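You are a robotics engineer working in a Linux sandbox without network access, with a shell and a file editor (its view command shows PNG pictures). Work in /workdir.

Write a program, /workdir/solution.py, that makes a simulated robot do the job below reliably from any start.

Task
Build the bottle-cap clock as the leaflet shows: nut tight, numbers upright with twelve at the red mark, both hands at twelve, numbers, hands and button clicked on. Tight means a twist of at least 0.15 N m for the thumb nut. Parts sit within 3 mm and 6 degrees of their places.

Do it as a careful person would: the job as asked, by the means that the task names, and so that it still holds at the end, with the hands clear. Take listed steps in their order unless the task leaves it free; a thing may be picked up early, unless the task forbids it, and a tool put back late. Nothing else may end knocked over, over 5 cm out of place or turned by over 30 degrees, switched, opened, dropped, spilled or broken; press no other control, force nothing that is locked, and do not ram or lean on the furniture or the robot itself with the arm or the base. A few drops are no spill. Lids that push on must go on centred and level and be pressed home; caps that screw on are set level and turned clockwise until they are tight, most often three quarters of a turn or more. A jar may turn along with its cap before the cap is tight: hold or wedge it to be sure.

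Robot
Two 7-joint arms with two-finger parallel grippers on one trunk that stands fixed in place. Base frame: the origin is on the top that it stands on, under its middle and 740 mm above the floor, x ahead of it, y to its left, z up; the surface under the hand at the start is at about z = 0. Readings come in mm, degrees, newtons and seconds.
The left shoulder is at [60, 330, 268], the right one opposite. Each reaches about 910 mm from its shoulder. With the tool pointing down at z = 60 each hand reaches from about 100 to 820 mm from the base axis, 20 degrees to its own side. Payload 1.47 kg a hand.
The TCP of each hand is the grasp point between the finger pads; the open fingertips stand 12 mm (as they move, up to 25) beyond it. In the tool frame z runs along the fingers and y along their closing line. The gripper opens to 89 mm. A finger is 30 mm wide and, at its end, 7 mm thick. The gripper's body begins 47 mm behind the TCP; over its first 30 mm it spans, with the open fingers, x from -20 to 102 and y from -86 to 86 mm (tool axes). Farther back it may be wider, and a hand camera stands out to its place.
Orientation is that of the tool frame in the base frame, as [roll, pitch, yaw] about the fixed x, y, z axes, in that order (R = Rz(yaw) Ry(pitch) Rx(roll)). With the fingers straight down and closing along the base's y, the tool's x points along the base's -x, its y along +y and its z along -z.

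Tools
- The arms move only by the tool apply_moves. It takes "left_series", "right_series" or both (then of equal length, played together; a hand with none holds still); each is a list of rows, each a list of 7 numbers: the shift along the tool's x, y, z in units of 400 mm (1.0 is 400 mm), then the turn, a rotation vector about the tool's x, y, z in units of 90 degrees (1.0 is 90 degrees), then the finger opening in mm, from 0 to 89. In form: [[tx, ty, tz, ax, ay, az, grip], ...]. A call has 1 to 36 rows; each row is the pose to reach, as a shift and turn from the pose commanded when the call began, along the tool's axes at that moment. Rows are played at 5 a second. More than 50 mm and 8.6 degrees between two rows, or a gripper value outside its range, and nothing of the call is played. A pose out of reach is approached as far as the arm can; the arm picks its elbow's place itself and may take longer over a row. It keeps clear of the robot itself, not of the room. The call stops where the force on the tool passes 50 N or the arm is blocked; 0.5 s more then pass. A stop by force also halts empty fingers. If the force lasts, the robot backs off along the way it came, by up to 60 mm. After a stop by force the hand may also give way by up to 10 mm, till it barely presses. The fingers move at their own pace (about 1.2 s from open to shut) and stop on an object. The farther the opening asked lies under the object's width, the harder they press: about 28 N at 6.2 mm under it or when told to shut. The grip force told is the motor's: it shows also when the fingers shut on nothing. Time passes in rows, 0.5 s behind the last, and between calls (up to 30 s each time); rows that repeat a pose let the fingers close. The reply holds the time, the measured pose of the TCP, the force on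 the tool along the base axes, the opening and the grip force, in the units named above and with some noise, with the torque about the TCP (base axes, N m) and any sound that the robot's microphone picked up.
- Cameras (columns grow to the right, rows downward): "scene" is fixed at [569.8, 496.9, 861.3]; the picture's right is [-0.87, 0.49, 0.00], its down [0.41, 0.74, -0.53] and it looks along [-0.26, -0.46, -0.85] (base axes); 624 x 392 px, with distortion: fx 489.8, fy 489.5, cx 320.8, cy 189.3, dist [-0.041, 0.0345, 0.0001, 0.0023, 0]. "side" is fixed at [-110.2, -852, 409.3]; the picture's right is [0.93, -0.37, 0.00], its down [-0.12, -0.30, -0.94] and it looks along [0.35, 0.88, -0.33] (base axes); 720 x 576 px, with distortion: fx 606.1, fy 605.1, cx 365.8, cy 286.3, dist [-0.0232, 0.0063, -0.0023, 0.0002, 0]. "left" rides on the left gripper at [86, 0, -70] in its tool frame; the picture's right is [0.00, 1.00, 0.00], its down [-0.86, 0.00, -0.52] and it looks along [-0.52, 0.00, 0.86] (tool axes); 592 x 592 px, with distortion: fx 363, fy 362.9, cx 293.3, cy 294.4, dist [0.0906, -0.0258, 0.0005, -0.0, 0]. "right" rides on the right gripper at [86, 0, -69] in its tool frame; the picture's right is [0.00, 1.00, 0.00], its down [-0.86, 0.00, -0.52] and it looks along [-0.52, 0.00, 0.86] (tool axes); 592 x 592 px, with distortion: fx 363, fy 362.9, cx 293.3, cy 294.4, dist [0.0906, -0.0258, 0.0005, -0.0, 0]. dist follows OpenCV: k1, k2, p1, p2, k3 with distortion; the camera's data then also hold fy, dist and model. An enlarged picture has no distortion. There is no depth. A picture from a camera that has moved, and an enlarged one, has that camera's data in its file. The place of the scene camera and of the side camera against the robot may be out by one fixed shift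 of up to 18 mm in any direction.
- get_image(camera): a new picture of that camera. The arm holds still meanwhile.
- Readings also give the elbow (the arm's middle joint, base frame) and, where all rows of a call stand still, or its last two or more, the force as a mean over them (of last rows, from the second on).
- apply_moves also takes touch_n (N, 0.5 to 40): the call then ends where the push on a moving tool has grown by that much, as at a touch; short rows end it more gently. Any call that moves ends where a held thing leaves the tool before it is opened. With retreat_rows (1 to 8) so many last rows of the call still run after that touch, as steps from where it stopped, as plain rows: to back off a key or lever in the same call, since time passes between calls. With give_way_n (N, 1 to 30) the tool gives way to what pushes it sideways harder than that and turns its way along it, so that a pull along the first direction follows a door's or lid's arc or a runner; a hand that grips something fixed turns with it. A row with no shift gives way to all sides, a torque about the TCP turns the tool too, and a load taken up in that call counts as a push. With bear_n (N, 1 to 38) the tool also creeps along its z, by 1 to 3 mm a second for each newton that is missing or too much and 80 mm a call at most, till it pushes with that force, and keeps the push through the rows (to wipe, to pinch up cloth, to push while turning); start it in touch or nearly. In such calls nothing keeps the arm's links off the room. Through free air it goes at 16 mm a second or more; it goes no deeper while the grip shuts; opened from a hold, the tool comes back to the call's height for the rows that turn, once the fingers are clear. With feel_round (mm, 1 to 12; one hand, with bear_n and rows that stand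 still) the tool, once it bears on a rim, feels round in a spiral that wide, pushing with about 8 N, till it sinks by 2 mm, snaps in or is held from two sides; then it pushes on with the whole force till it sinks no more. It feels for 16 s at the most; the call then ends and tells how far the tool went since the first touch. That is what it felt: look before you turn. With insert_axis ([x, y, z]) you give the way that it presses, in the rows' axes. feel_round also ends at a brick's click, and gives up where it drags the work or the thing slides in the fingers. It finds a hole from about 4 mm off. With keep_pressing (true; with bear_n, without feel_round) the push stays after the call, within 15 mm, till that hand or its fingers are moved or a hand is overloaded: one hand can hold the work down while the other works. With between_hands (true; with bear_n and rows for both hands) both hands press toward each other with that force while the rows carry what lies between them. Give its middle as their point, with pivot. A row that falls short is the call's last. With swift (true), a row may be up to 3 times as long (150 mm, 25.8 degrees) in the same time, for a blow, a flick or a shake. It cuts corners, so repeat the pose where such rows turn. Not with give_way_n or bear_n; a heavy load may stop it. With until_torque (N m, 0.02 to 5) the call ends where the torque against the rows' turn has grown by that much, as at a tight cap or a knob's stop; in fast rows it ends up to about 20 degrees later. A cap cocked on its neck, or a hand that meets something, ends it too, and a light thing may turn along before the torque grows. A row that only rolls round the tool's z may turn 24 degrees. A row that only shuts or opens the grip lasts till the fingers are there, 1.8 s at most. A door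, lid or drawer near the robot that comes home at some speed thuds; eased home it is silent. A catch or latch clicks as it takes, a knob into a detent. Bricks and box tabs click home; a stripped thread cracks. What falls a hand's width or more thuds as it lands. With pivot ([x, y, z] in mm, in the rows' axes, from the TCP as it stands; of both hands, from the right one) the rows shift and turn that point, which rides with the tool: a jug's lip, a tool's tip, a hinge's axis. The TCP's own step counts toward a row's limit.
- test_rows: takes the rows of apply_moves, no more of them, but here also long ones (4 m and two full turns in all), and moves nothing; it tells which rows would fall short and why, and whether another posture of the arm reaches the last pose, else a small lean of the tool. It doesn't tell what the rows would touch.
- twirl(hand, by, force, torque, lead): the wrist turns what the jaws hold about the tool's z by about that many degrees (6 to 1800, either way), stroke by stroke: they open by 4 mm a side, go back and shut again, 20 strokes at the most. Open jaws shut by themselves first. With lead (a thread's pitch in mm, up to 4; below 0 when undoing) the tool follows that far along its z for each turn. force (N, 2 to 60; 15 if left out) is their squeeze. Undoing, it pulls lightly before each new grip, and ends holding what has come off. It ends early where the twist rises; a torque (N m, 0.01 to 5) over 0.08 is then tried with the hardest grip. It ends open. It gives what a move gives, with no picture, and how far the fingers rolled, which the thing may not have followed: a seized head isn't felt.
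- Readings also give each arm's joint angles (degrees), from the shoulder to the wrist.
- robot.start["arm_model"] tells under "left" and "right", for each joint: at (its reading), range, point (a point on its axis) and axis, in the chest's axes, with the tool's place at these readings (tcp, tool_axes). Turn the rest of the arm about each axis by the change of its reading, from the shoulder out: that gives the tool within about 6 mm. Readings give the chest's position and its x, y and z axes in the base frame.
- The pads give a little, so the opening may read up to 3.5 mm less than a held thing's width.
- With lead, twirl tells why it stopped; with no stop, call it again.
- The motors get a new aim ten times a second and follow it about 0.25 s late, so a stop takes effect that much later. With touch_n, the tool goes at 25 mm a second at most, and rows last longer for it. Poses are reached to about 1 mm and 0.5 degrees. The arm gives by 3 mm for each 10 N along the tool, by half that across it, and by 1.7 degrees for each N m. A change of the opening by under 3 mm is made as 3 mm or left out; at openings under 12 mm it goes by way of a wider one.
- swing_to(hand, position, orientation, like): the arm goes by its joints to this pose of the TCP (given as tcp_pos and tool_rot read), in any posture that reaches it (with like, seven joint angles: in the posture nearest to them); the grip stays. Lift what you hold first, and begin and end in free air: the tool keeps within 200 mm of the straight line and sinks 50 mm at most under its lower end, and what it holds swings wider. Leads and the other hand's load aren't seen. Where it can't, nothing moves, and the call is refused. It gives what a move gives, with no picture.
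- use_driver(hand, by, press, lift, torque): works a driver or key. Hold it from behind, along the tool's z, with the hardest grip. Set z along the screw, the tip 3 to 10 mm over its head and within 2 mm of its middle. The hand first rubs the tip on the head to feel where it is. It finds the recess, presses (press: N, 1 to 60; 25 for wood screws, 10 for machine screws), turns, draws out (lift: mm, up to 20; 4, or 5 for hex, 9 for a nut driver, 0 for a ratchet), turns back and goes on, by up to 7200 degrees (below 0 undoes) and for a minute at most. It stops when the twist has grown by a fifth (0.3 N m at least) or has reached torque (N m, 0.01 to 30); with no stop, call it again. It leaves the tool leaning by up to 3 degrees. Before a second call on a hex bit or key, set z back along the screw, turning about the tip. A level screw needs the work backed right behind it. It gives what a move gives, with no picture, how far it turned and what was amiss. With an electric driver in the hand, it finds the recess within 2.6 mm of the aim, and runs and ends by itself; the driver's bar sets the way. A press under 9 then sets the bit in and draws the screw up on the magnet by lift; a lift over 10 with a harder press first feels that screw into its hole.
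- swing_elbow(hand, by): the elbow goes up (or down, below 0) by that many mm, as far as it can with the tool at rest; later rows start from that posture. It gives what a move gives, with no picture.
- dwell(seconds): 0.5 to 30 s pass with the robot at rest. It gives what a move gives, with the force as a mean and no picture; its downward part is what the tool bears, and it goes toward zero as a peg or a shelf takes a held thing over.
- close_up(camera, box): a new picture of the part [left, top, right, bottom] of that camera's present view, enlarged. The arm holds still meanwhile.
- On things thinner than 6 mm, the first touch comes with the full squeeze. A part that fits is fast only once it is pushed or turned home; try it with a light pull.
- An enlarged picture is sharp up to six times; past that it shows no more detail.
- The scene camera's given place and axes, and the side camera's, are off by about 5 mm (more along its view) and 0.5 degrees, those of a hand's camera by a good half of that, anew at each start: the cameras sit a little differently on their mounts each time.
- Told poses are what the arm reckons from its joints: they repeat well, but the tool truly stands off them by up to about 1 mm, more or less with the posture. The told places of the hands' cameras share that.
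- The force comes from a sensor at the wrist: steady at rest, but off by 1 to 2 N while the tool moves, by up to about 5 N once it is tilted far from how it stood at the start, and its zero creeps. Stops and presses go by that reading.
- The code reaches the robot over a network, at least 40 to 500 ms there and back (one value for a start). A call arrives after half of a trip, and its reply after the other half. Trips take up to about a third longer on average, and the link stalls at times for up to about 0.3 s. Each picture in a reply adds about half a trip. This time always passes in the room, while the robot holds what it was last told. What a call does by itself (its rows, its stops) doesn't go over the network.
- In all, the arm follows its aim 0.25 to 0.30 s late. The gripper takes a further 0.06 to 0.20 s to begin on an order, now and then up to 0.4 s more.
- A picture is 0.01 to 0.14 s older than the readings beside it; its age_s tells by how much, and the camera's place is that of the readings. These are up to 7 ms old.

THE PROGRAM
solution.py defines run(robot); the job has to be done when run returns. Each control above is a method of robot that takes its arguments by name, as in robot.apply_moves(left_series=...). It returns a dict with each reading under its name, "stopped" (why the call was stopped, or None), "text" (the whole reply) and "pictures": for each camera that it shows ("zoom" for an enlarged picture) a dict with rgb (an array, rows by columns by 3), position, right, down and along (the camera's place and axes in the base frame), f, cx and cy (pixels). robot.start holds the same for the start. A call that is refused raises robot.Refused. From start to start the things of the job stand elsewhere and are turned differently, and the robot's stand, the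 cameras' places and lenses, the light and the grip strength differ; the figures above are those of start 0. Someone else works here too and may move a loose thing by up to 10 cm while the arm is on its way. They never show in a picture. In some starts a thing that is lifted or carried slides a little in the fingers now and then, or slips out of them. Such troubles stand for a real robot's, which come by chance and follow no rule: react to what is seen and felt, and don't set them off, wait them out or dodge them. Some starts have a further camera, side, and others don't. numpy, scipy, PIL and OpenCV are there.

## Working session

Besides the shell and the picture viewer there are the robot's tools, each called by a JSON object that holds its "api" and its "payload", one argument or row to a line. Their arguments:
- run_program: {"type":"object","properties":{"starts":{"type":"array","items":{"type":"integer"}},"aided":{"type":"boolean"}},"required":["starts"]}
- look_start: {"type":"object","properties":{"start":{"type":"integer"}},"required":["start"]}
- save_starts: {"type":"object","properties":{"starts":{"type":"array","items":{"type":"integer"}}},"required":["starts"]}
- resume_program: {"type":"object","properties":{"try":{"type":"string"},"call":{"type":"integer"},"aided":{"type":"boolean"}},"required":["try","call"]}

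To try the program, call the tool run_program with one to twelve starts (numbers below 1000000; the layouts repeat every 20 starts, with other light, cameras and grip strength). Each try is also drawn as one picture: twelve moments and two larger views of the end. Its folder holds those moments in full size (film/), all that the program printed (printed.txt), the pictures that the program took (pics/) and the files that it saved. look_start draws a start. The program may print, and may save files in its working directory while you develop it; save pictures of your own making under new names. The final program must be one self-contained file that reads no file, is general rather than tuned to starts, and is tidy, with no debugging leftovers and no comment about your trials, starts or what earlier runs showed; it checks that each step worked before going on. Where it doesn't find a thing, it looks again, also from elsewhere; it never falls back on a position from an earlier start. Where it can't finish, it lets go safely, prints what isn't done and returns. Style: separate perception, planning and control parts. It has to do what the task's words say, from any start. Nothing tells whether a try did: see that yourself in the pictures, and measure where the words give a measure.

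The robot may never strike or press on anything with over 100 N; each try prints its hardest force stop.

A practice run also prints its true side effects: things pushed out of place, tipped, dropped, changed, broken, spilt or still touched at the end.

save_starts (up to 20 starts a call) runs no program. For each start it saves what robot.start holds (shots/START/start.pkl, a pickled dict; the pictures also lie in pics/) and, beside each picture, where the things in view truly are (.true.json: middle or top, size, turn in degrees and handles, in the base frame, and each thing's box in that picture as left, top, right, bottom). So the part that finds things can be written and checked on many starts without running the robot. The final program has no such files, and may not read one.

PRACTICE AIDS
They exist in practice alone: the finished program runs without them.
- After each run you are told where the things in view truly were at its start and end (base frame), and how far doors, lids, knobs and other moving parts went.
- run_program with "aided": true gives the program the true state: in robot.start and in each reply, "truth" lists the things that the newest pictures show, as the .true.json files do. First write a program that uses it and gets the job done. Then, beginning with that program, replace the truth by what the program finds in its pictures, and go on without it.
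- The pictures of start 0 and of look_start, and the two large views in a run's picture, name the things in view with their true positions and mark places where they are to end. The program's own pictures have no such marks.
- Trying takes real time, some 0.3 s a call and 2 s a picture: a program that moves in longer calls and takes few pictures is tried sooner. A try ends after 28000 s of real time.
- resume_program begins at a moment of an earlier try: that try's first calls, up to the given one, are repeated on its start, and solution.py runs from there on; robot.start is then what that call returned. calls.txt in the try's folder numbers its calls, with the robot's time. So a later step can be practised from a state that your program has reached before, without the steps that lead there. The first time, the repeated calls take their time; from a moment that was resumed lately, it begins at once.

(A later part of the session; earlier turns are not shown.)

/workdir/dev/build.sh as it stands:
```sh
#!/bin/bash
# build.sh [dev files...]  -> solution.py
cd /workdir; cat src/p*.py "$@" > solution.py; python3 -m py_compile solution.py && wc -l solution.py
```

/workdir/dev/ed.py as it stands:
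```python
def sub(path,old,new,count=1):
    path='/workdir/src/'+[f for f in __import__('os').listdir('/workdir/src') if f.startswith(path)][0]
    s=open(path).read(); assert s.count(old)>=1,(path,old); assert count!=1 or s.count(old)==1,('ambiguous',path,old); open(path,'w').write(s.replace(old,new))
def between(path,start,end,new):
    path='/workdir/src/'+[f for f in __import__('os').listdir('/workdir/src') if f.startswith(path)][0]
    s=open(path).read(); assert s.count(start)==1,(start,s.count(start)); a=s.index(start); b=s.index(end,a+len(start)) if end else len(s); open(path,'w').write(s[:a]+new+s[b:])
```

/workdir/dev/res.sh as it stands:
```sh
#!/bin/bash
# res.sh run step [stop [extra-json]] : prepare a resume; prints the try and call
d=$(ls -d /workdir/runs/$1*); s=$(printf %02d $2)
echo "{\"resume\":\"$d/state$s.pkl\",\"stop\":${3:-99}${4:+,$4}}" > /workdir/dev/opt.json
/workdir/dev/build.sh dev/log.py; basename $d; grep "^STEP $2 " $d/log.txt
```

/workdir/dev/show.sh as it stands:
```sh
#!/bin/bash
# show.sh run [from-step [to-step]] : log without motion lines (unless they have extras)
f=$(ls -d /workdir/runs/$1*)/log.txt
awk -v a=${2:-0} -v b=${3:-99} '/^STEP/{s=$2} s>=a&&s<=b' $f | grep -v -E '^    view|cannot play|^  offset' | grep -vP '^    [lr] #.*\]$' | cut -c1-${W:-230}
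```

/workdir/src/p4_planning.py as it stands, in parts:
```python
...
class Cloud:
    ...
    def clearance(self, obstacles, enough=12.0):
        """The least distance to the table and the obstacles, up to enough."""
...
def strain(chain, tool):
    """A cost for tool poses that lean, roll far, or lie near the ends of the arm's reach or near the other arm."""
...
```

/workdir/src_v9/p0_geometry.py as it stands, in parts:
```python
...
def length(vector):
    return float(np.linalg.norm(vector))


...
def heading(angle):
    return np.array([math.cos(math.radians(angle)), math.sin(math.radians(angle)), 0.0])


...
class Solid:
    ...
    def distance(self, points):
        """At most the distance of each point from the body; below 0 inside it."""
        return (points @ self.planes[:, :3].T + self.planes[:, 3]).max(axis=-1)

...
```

```bash
cd /workdir && W=190 dev/show.sh 061_start165 | grep -v "plan hour hand NONE" | head -90
```

```text
 > let_go
STEP 18 hour hand after call 893 real 390
 > search hour hand
 > locate hour hand [422.96, -178.82, 4.0]
  near hour hand [6, 7, 8] [406.04, -179.32, 10.22, 2.01, 167.97] shown 0.79 cpu 5.31
 > put_aside hour hand [406.04, -179.32, 10.22]
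 > make_room hour hand
 > drag hour hand
  lens [-2.23, -0.97, 5.52, 0.18, -0.01, 0.19] [-0.1, 0.06]
  agree dial [9, 10, 11, 12, 13] [344.56, -50.17, 28.0, -0.37, 0.12] 0.92
    l #932 1645.7 [406.0, -181.1, 37.1, -89.9, 30.0] w 0.0 F [0.1, -0.4, 0.5] stopped in row 13 (left hand): TOUCH
 > locate hour hand [364.06, -179.04, 2.09]
  near hour hand [14, 15, 16] [344.51, -178.65, 9.09, 2.43, 179.84] shown 0.77 cpu 5.23
 > put_aside hour hand [344.51, -178.65, 9.09]
 > make_room hour hand
 > drag hour hand
    r #952 1703.4 [345.3, -183.6, 33.1, 0.0, 0.2] w 0.0 F [0.5, -1.6, -1.1] stopped in row 12 (right hand): TOUCH
 > locate hour hand [303.75, -177.84, 4.62]
  near hour hand [17, 18, 19] [286.42, -178.57, 8.92, 2.35, 178.65] shown 0.73 cpu 5.27
 > put_aside hour hand [286.42, -178.57, 8.92]
 > make_room hour hand
 > drag hour hand
    r #968 1750.3 [286.4, -183.1, 33.0, -15.0, 0.0] w 0.0 F [0.6, -1.5, -1.0] stopped in row 12 (right hand): TOUCH
    r #970 1753.2 [295.0, -185.3, 33.3, -15.0, 0.0] w 0.0 F [0.3, -1.5, -1.8] stops so far: 1, the hardest at 50 N stopped in row 5 (right hand): the force on the tool passed its limit at 50
    r #972 1754.8 [295.2, -185.6, 68.6, -15.1, 0.1] w 0.0 F [0.4, -1.4, -1.9] stops so far: 1, the hardest at 50 N
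 > locate hour hand [363.67, -193.39, 4.7]
    r #974 1758.6 [361.8, -187.1, 106.2, -65.7, 0.4] w 60.5 F [0.4, -1.4, -2.1] stops so far: 1, the hardest at 50 N
    r #977 1762.5 [357.7, -195.9, 106.3, 24.0, 0.0] w 60.5 F [0.7, -1.6, -2.1] stops so far: 1, the hardest at 50 N
    r #980 1766.4 [366.0, -199.0, 105.9, 114.2, 0.1] w 60.5 F [0.5, -1.5, -1.9] stops so far: 1, the hardest at 50 N
  near hour hand [20, 21, 22] None shown False cpu 5.15
 > search hour hand
    r #983 1775.7 [417.6, -159.4, 290.1, 25.7, 0.0] w 88.8 F [0.6, -1.4, -2.2] stops so far: 1, the hardest at 50 N
 > locate hour hand [316.07, -177.98, 4.0]
    r #990 1780.9 [319.1, -183.0, 105.3, 120.5, 0.2] w 88.8 F [0.7, -1.4, -2.2] stops so far: 1, the hardest at 50 N
    r #993 1784.8 [310.7, -180.8, 105.7, 30.5, 0.0] w 88.8 F [0.8, -1.2, -2.2] stops so far: 1, the hardest at 50 N
    r #996 1788.7 [313.3, -172.6, 105.1, -59.4, 0.2] w 88.8 F [0.8, -1.5, -2.1] stops so far: 1, the hardest at 50 N
  near hour hand [28, 29, 30] [295.3, -180.96, 9.1, 2.28, 178.94] shown 0.78 cpu 6.05
 > put_aside hour hand [295.3, -180.96, 9.1]
 > make_room hour hand
 > drag hour hand
    r #999 1815.0 [299.1, -183.9, 52.2, -15.1, 0.1] w 0.0 F [0.8, -1.4, -2.2] stops so far: 1, the hardest at 50 N
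    r #1000 1818.1 [299.2, -184.4, 33.3, -15.2, 0.2] w 0.0 F [0.6, -1.6, -1.5] stops so far: 1, the hardest at 50 N stopped in row 12 (right hand): TOUCH
    r #1001 1819.5 [299.4, -184.4, 33.3, -15.2, 0.1] w 0.0 F [-0.4, -1.9, 1.6] stops so far: 1, the hardest at 50 N
    r #1002 1821.2 [310.7, -187.2, 33.4, -15.2, 0.1] w 0.0 F [0.7, -1.5, -2.3] stops so far: 2, the hardest at 50 N stopped in row 6 (right hand): the force on the tool passed its limit at 5
    r #1004 1822.7 [310.9, -187.9, 68.7, -15.2, 0.2] w 0.0 F [0.7, -1.5, -2.5] stops so far: 2, the hardest at 50 N
 > locate hour hand [372.57, -195.76, 4.91]
    r #1006 1826.7 [370.3, -189.6, 107.8, -66.8, 0.2] w 59.5 F [0.7, -1.5, -2.4] stops so far: 2, the hardest at 50 N
    r #1009 1830.6 [367.0, -198.7, 107.7, 23.1, 0.2] w 59.5 F [0.9, -1.6, -2.2] stops so far: 2, the hardest at 50 N
    r #1012 1834.5 [374.8, -201.7, 108.0, 113.0, 0.2] w 59.5 F [0.8, -1.5, -2.3] stops so far: 2, the hardest at 50 N
  near hour hand [31, 32, 33] None shown False cpu 5.13
 > search hour hand
    r #1015 1843.9 [427.5, -163.5, 291.2, 24.1, 0.1] w 88.4 F [0.9, -1.6, -2.6] stops so far: 2, the hardest at 50 N
 > locate hour hand [320.71, -183.65, 4.0]
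    r #1022 1849.1 [317.9, -178.0, 106.4, -60.9, 0.2] w 88.4 F [0.8, -1.7, -2.4] stops so far: 2, the hardest at 50 N
    r #1025 1853.0 [315.2, -186.8, 106.4, 29.1, 0.2] w 88.4 F [1.0, -1.5, -2.6] stops so far: 2, the hardest at 50 N
    r #1028 1856.9 [324.0, -188.9, 106.3, 119.2, 0.1] w 88.4 F [0.6, -1.4, -2.8] stops so far: 2, the hardest at 50 N
  near hour hand [39, 40, 41] [306.58, -184.02, 8.58, 2.61, 179.71] shown 0.79 cpu 5.47
 > put_aside hour hand [306.58, -184.02, 8.58]
 > make_room hour hand
 > drag hour hand
    r #1031 1885.5 [306.7, -183.4, 52.8, 0.0, 0.1] w 0.0 F [0.7, -1.5, -2.5] stops so far: 2, the hardest at 50 N
    r #1032 1889.0 [307.0, -183.3, 33.2, 0.1, 0.1] w 0.0 F [0.8, -1.5, -2.2] stops so far: 2, the hardest at 50 N stopped in row 12 (right hand): TOUCH
    r #1033 1890.4 [307.1, -183.4, 33.2, 0.2, 0.1] w 0.0 F [0.9, -0.4, 0.2] stops so far: 2, the hardest at 50 N
    r #1034 1891.8 [314.5, -183.8, 33.2, 0.1, 0.1] w 0.0 F [0.8, -1.7, -2.2] stops so far: 3, the hardest at 50 N stopped in row 5 (right hand): the force on the tool passed its limit at 50 
    r #1036 1893.3 [315.1, -183.7, 69.0, 0.1, 0.1] w 0.0 F [0.6, -1.5, -2.9] stops so far: 3, the hardest at 50 N
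 > locate hour hand [379.78, -183.14, 3.98]
    r #1038 1897.9 [377.1, -176.9, 105.4, -65.5, 0.3] w 60.1 F [0.5, -1.4, -2.9] stops so far: 3, the hardest at 50 N
    r #1041 1901.8 [373.8, -186.3, 104.7, 24.6, 0.2] w 60.1 F [0.4, -1.5, -2.7] stops so far: 3, the hardest at 50 N
    r #1044 1905.7 [382.5, -189.2, 104.7, 114.7, 0.2] w 60.1 F [0.6, -1.3, -2.8] stops so far: 3, the hardest at 50 N
  near hour hand [42, 43, 44] None shown False cpu 4.96
 > search hour hand
    r #1047 1914.8 [434.0, -148.8, 289.2, 26.2, 0.3] w 88.8 F [0.5, -1.7, -2.9] stops so far: 3, the hardest at 50 N
 > locate hour hand [328.15, -184.29, 4.0]
    r #1054 1920.1 [331.3, -190.4, 105.4, 118.4, 0.1] w 88.8 F [0.5, -1.4, -3.0] stops so far: 3, the hardest at 50 N
    r #1057 1924.0 [322.6, -187.4, 104.9, 28.3, 0.1] w 88.8 F [0.4, -1.3, -2.9] stops so far: 3, the hardest at 50 N
    r #1060 1927.9 [325.2, -178.2, 105.0, -61.4, 0.3] w 88.8 F [0.5, -1.3, -2.8] stops so far: 3, the hardest at 50 N
  near hour hand [50, 51, 52] [314.34, -184.53, 8.61, 2.53, 179.23] shown 0.78 cpu 5.69
 > put_aside hour hand [314.34, -184.53, 8.61]
 > make_room hour hand
 > drag hour hand
    r #1063 1952.6 [325.1, -178.8, 259.7, -61.3, 0.1] w 88.8 F [0.7, -1.4, -3.0] stops so far: 3, the hardest at 50 N
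    r #1064 1955.2 [136.4, -608.8, 330.6, -75.0, 0.2] w 88.8 F [0.8, -1.4, -3.0] stops so far: 3, the hardest at 50 N
    r #1065 1956.3 [136.4, -608.8, 330.6, -75.0, 0.2] w 88.8 F [0.7, -1.3, -2.9] stops so far: 3, the hardest at 50 N
    l #1067 1965.1 [462.2, 267.5, 242.4, -79.0, 0.2] w 0.0 F [-0.2, 0.0, -0.6] stops so far: 3, the hardest at 50 N
    l #1068 1970.9 [314.2, -189.9, 52.7, -180.0, 0.2] w 0.0 F [-0.3, 0.0, -0.4] stops so far: 3, the hardest at 50 N
    l #1069 1974.1 [314.6, -190.1, 33.1, -180.0, 0.3] w 0.0 F [0.0, 0.1, -0.1] stops so far: 3, the hardest at 50 N stopped in row 13 (left hand): TOUCH
    l #1070 1975.5 [314.7, -190.3, 33.0, -180.0, 0.3] w 0.0 F [0.0, 0.1, 2.0] stops so far: 3, the hardest at 50 N
    l #1071 1979.5 [263.9, -190.0, 33.0, -179.9, 0.0] w 0.0 F [1.1, -0.5, 2.6] stops so far: 3, the hardest at 50 N
    l #1073 1981.1 [263.8, -189.9, 66.3, -179.9, 0.1] w 0.0 F [-0.2, 0.2, -0.6] stops so far: 3, the hardest at 50 N
 > locate hour hand [282.55, -183.63, 4.01]
```

```bash
cd /workdir && cat > tmp/e.py <<'EOF'
exec(open('dev/ed.py').read())
between('p4','            if run > 8:\n                room = min([40','    for _, chain, tool, way in sorted(drags','''            if run > 8:
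                ways = np.outer(np.arange(9, run + 1, 3), heading(angle))
                rooms = np.min([np.full(len(ways), 40), *(solid.distance(middle + ways) for solid in walls)], axis=0)
                gains = rooms + np.linalg.norm(ways, axis=1) / 8
                cost = length(touch - top) / 8 - gains.max() / 2 - 2 * fingers.clearance(near, 1)
                drags += [(cost + strain(chain, tool), chain, tool, ways[gains.argmax()]) for chain in chains]
''')
EOF
python3 tmp/e.py; grep -B3 -A3 "force on the tool passed" runs/059_start179/log.txt | cut -c1-260 | head -12; dev/build.sh dev/log.py
```

```text
  refine minute hand v [177] [418.37, -165.63, 40.88, 11.27, 90.12] d [-0.06, 0.41, 0.24, 0.41, 0.1, -0.26] shown 0.97
    r #805 1359.6 [426.6, -183.0, 80.9, -79.0, 6.6] w 18.8 F [-0.1, -0.4, 0.0]
    r #806 1361.4 [424.8, -183.0, 63.5, -79.0, 6.6] w 18.8 F [0.2, -0.3, -0.1]
    r #807 1362.6 [425.1, -183.0, 64.3, -78.5, 6.6] w 14.4 F [-0.3, -0.4, 1.5] stops so far: 1, the hardest at 50 N stopped in row 2 (right hand): the force on the tool passed its limit at 50 N (the readings are from after the stop); the commanded pose is now 
    r #809 1363.9 [426.2, -183.3, 78.0, -78.5, 6.6] w 14.4 F [0.0, -0.2, -0.1] stops so far: 1, the hardest at 50 N
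    r #811 1369.1 [355.8, -573.0, 52.1, -131.3, 55.2] w 14.4 F [0.3, 1.6, 0.1] stops so far: 1, the hardest at 50 N
 > check_load
2999 solution.py
```

{"api": "resume_program", "payload": {
  "try": "059_start165",
  "call": 904
}}

```text
start 165: the program ran to its end; ended at 1935 s after 228 calls; force stops 0; side effects: none; picture: runs/062_start165/film.png
truly, at the start (base frame, mm): clock movement middle [160.0, 28.0, 29.0], turned 6.0 degrees; clock face board middle [370.0, 182.0, 42.0], turned -103.0 degrees; steel washer middle [408.0, -218.0, 21.0], turned -86.0 degrees; number cap middle [205.0, -221.0, 26.0], turned -85.0 degrees; number cap middle [199.0, -273.0, 26.0], turned -122.0 degrees; number cap middle [193.0, -325.0, 26.0], turned -92.0 degrees; number cap middle [186.0, -376.0, 26.0], turned -67.0 degrees; number cap middle [257.0, -228.0, 26.0], turned -107.0 degrees; number cap middle [251.0, -279.0, 26.0], turned -79.0 degrees; number cap middle [244.0, -331.0, 26.0], turned -129.0 degrees; number cap middle [238.0, -383.0, 26.0], turned -89.0 degrees; number cap middle [309.0, -234.0, 26.0], turned -112.0 degrees; number cap middle [302.0, -286.0, 26.0], turned -73.0 degrees; number cap middle [296.0, -337.0, 26.0], turned -103.0 degrees; number cap middle [289.0, -389.0, 26.0], turned -62.0 degrees; thumb nut middle [477.0, -280.0, 15.0], turned 73.0 degrees
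truly, at the end (base frame, mm): clock movement middle [357.0, -51.0, 41.0], turned -90.0 degrees; clock face board middle [345.0, -51.0, 35.0], turned -90.0 degrees; steel washer middle [345.0, -51.0, 34.0], turned -68.0 degrees; number cap middle [274.0, -10.0, 40.0], turned -91.0 degrees; number cap middle [386.0, -122.0, 40.0], turned -90.0 degrees; number cap middle [416.0, -10.0, 40.0], turned -90.0 degrees; number cap middle [304.0, -122.0, 40.0], turned -91.0 degrees; number cap middle [345.0, 31.0, 40.0], turned -90.0 degrees; number cap middle [427.0, -51.0, 40.0], turned -90.0 degrees; number cap middle [274.0, -92.0, 40.0], turned -90.0 degrees; number cap middle [416.0, -92.0, 40.0], turned -90.0 degrees; number cap middle [345.0, -133.0, 40.0], turned -90.0 degrees; number cap middle [386.0, 20.0, 40.0], turned -90.0 degrees; number cap middle [263.0, -51.0, 40.0], turned -90.0 degrees; number cap middle [304.0, 20.0, 40.0], turned -90.0 degrees; thumb nut middle [345.0, -51.0, 39.0], turned 97.0 degrees
The clock is built.
```

```bash
cd /workdir && grep -E "PRINT|heard| > (drag|take)|near " runs/062_start165/log.txt | cut -c1-130; dev/res.sh 059_start162 18 19 '"sync":"left","exec":"self.forget(K[\"hour hand\"], frame((380,-48,40))); self.arm.load=None; self.let_go()"'
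```

```text
  near hour hand [6, 7, 8] [406.12, -179.21, 10.24, 2.07, 168.33] shown 0.81 cpu 4.64
 > drag hour hand
  near hour hand [14, 15, 16] [345.05, -178.77, 9.04, 1.97, 179.43] shown 0.77 cpu 5.57
 > drag hour hand
  near hour hand [17, 18, 19] None shown False cpu 4.46
  near hour hand [25, 26, 27] [351.04, -202.46, 9.43, 9.79, 174.94] shown 0.84 cpu 5.06
 > take hour hand
  near hour hand [30, 31, 32] [268.4, -538.43, 0.14, 13.95, 0.26] shown 0.87 cpu 3.59
 > take hour hand
    r #1038 1842.2 [345.9, -49.0, 79.8, -0.9, 0.2] w 9.6 F [-1.5, -3.2, 10.9] heard: snap
 > take minute hand
    r #1074 1886.1 [345.6, -49.4, 90.2, -1.1, 0.2] w 4.4 F [-1.7, -3.7, 11.1] heard: snap
 > take button
    r #1101 1920.9 [344.5, -50.9, 93.5, 47.4, 0.1] w 12.7 F [-1.2, -4.1, 7.3] heard: snap
PRINT The clock is built.
2999 solution.py
059_start162
STEP 18 hour hand after call 981 real 1997
```

{"api": "resume_program", "payload": {
  "try": "059_start162",
  "call": 1001
}}

```text
start 162: the program ran to its end; ended at 2110 s after 92 calls; force stops 0; side effects: none; picture: runs/063_start162/film.png
truly, at the start (base frame, mm): clock movement middle [140.0, 148.0, 29.0], turned 24.0 degrees; clock face board middle [326.0, 283.0, 42.0], turned -89.0 degrees; steel washer middle [411.0, -169.0, 21.0], turned -89.0 degrees; number cap middle [164.0, -215.0, 26.0], turned -62.0 degrees; number cap middle [178.0, -265.0, 26.0], turned -99.0 degrees; number cap middle [193.0, -315.0, 26.0], turned -69.0 degrees; number cap middle [207.0, -365.0, 26.0], turned -44.0 degrees; number cap middle [214.0, -201.0, 26.0], turned -84.0 degrees; number cap middle [228.0, -251.0, 26.0], turned -56.0 degrees; number cap middle [243.0, -301.0, 26.0], turned -106.0 degrees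; number cap middle [257.0, -351.0, 26.0], turned -66.0 degrees; number cap middle [264.0, -186.0, 26.0], turned -89.0 degrees; number cap middle [278.0, -236.0, 26.0], turned -50.0 degrees; number cap middle [293.0, -286.0, 26.0], turned -80.0 degrees; number cap middle [307.0, -336.0, 26.0], turned -39.0 degrees; thumb nut middle [477.0, -228.0, 15.0], turned 104.0 degrees
truly, at the end (base frame, mm): clock movement middle [357.0, 0.0, 41.0], turned -91.0 degrees; clock face board middle [345.0, 0.0, 35.0], turned -90.0 degrees; steel washer middle [345.0, 0.0, 34.0], turned -52.0 degrees; number cap middle [274.0, 40.0, 40.0], turned -90.0 degrees; number cap middle [387.0, -71.0, 40.0], turned -89.0 degrees; number cap middle [416.0, 41.0, 40.0], turned -90.0 degrees; number cap middle [305.0, -71.0, 40.0], turned -88.0 degrees; number cap middle [345.0, 82.0, 40.0], turned -90.0 degrees; number cap middle [427.0, 0.0, 40.0], turned -90.0 degrees; number cap middle [275.0, -42.0, 40.0], turned -90.0 degrees; number cap middle [417.0, -41.0, 40.0], turned -89.0 degrees; number cap middle [346.0, -82.0, 40.0], turned -90.0 degrees; number cap middle [386.0, 71.0, 40.0], turned -89.0 degrees; number cap middle [263.0, -1.0, 40.0], turned -89.0 degrees; number cap middle [304.0, 71.0, 40.0], turned -90.0 degrees; thumb nut middle [345.0, 0.0, 39.0], turned 100.0 degrees
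Not fitted: minute hand, button.
```

```bash
cd /workdir && grep -E "PRINT|heard| > (drag|take)|near " runs/063_start162/log.txt | cut -c1-130; cat tmp/reg?.txt | wc -l; pgrep -f renear | wc -l; grep DIFF tmp/reg?.txt | grep -v -E "031_start(63|66|70)" | grep -v -E "(nut|washer) .*179\.[0-9]+\] new" | cut -c10-200; dev/res.sh 059_start178 18 19 '"sync":"right","exec":"self.forget(K[\"hour hand\"], frame((436,-154,40))); self.arm.load=None; self.let_go()"'
```

```text
  near hour hand [6, 7, 8] [352.77, -50.42, 41.21, 8.66, 90.06] shown 0.92 cpu 5.02
 > drag hour hand
  near hour hand [9, 10, 11] [347.12, -42.12, 33.09, 45.84, 0.2] shown 0.92 cpu 4.82
 > take hour hand
    r #1060 2092.0 [345.5, 2.2, 80.1, 0.6, 0.6] w 9.5 F [-8.0, -6.3, 23.1] heard: snap
PRINT Not fitted: minute hand, button.
726
0
txt:059_start162 hour hand [236, 237, 238] old None new [352.95 -50.25  40.9    8.67  90.01] DIFF 6.3s
txt:059_start162 hour hand [244, 245, 246] old None new [353.04 -50.42  41.3    8.62  90.78] DIFF 6.4s
txt:059_start165 washer [33, 34, 35] old [407.44, -218.92, 20.05, 35.21, 0.56] new [ 407.46 -218.92   21.65   66.8   179.44] DIFF 2.6s
txt:059_start172 washer [33, 34, 35] old [455.09, -189.45, 20.53, 70.1, 0.17] new [ 455.09 -189.45   22.13   70.07  179.82] DIFF 2.4s
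txt:059_start172 cap 10 [117, 118, 119] old [372.02, -22.01, 31.34, 6.94, 2.53] new [372.98 -20.96  33.61   6.69   0.11] DIFF 5.9s
txt:059_start176 washer [37, 38, 39] old [445.05, -82.19, 20.53, -8.29, 0.14] new [445.05 -82.2   22.13  -8.56 179.85] DIFF 2.2s
txt:059_start178 hour hand [184, 185, 186] old None new [ 436.99 -142.58    7.64   -3.05   89.69] DIFF 5.0s
txt:059_start178 hour hand [192, 193, 194] old None new [ 437.05 -142.6     7.6    -3.1    89.62] DIFF 5.1s
txt:031_start77 washer [33, 34, 35] old [427.5, -114.39, 19.62, -9.94, 0.14] new [ 427.51 -114.38   21.21 -168.35  179.99] DIFF 2.7s
txt:031_start77 nut [63, 64, 65] old [329.63, -159.93, 0.18, 134.06, 0.12] new [ 329.62 -159.9     9.19  -12.9   179.88] DIFF 4.1s
txt:037_start38 nut [62, 63, 64] old [481.21, -349.44, 10.34, -10.35, 0.37] new [ 481.27 -349.43   19.34 -130.33  179.63] DIFF 2.6s
txt:046_start109 washer [33, 34, 35] old [389.21, -43.09, 20.36, -8.89, 0.27] new [389.22 -43.1   21.96  -8.94 179.72] DIFF 2.2s
txt:046_start110 washer [41, 42, 43] old [356.35, -81.94, 20.05, -9.07, 0.31] new [356.34 -81.94  21.65  -8.3  179.67] DIFF 2.5s
txt:046_start114 washer [71, 72, 73] old [457.07, -120.38, 20.01, 9.39, 0.25] new [ 457.07 -120.38   21.6   -13.02  179.62] DIFF 2.4s
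txt:046_start117 movement [16, 17, 18] old None new [ 80.51 157.99   1.07  69.85   0.08] DIFF 9.5s
txt:055_start143 washer [36, 37, 38] old [386.08, -18.65, 20.07, -12.56, 0.33] new [386.08 -18.65  21.67 167.39 179.68] DIFF 2.5s
txt:055_start143 nut [39, 40, 41] old [471.53, -64.1, 10.57, 95.41, 90.07] new [462.58 -65.04  10.56  95.45  89.94] DIFF 2.8s
txt:055_start147 washer [33, 34, 35] old [414.61, -517.18, 21.55, 10.12, 178.92] new [ 414.62 -517.21   19.95    9.77    1.05] DIFF 2.1s
txt:055_start147 nut [36, 37, 38] old [467.14, -541.44, 10.14, -8.66, 0.27] new [ 467.16 -541.44   19.14   -6.3   179.65] DIFF 2.2s
txt:055_start157 washer [52, 53, 54] old [428.29, -113.15, 20.33, -69.36, 0.25] new [ 428.29 -113.15   21.93   -9.64  179.73] DIFF 2.1s
txt:055_start157 nut [55, 56, 57] old [491.2, -199.59, 7.93, -2.08, 45.12] new [ 497.54 -200.3    14.28   -2.15  134.88] DIFF 2.3s
txt:055_start157 washer [93, 94, 95] old [422.6, -60.73, 0.34, 8.85, 0.36] new [422.61 -60.73   1.94   8.37 179.64] DIFF 2.0s
2999 solution.py
059_start178
STEP 18 hour hand after call 793 real 1656
```

{"api": "resume_program", "payload": {
  "try": "059_start178",
  "call": 814
}}

```text
start 178: the program ran to its end; ended at 1906 s after 168 calls; force stops 0; side effects: none; picture: runs/064_start178/film.png
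truly, at the start (base frame, mm): clock movement middle [122.0, 27.0, 29.0], turned -28.0 degrees; clock face board middle [413.0, 239.0, 42.0], turned -109.0 degrees; steel washer middle [446.0, -190.0, 21.0], turned -90.0 degrees; number cap middle [231.0, -220.0, 26.0], turned -89.0 degrees; number cap middle [221.0, -271.0, 26.0], turned -126.0 degrees; number cap middle [212.0, -322.0, 26.0], turned -96.0 degrees; number cap middle [202.0, -373.0, 26.0], turned -71.0 degrees; number cap middle [282.0, -229.0, 26.0], turned -111.0 degrees; number cap middle [273.0, -280.0, 26.0], turned -83.0 degrees; number cap middle [263.0, -331.0, 26.0], turned -133.0 degrees; number cap middle [254.0, -383.0, 26.0], turned -93.0 degrees; number cap middle [333.0, -239.0, 26.0], turned -116.0 degrees; number cap middle [324.0, -290.0, 26.0], turned -77.0 degrees; number cap middle [314.0, -341.0, 26.0], turned -107.0 degrees; number cap middle [305.0, -392.0, 26.0], turned -66.0 degrees; thumb nut middle [492.0, -255.0, 15.0], turned -33.0 degrees
truly, at the end (base frame, mm): clock movement middle [357.0, -1.0, 41.0], turned -90.0 degrees; clock face board middle [345.0, 0.0, 35.0], turned -90.0 degrees; steel washer middle [345.0, 0.0, 34.0], turned -52.0 degrees; number cap middle [274.0, 40.0, 40.0], turned -90.0 degrees; number cap middle [387.0, -71.0, 40.0], turned -89.0 degrees; number cap middle [416.0, 42.0, 40.0], turned -89.0 degrees; number cap middle [305.0, -71.0, 40.0], turned -89.0 degrees; number cap middle [344.0, 82.0, 40.0], turned -89.0 degrees; number cap middle [427.0, 1.0, 40.0], turned -90.0 degrees; number cap middle [274.0, -42.0, 40.0], turned -90.0 degrees; number cap middle [416.0, -40.0, 40.0], turned -90.0 degrees; number cap middle [346.0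, -82.0, 40.0], turned -90.0 degrees; number cap middle [385.0, 71.0, 40.0], turned -89.0 degrees; number cap middle [263.0, -1.0, 40.0], turned -89.0 degrees; number cap middle [303.0, 71.0, 40.0], turned -90.0 degrees; thumb nut middle [345.0, -1.0, 39.0], turned -18.0 degrees
Not fitted: minute hand, button.
```

```bash
cd /workdir && grep -E "PRINT|heard| > (drag|take)|near " runs/064_start178/log.txt | cut -c1-130; echo '{}' > dev/opt.json; dev/build.sh dev/log.py; cp -r src src_v10
```

```text
  near hour hand [6, 7, 8] [436.85, -142.6, 7.48, -3.11, 89.75] shown 0.93 cpu 4.82
 > drag hour hand
  near hour hand [14, 15, 16] None shown False cpu 4.24
  near hour hand [22, 23, 24] [440.09, -141.9, 7.17, -0.64, 90.17] shown 0.93 cpu 4.91
 > drag hour hand
  near hour hand [25, 26, 27] [493.83, -126.16, 7.73, -0.74, 89.83] shown 0.94 cpu 4.68
 > take hour hand
  near hour hand [30, 31, 32] [297.8, -527.95, 0.75, -56.23, 0.38] shown 0.85 cpu 3.82
 > take hour hand
    r #948 1887.1 [346.3, 1.0, 80.3, -0.3, 0.3] w 3.1 F [-5.0, -9.8, 28.2] heard: snap
PRINT Not fitted: minute hand, button.
2999 solution.py
```

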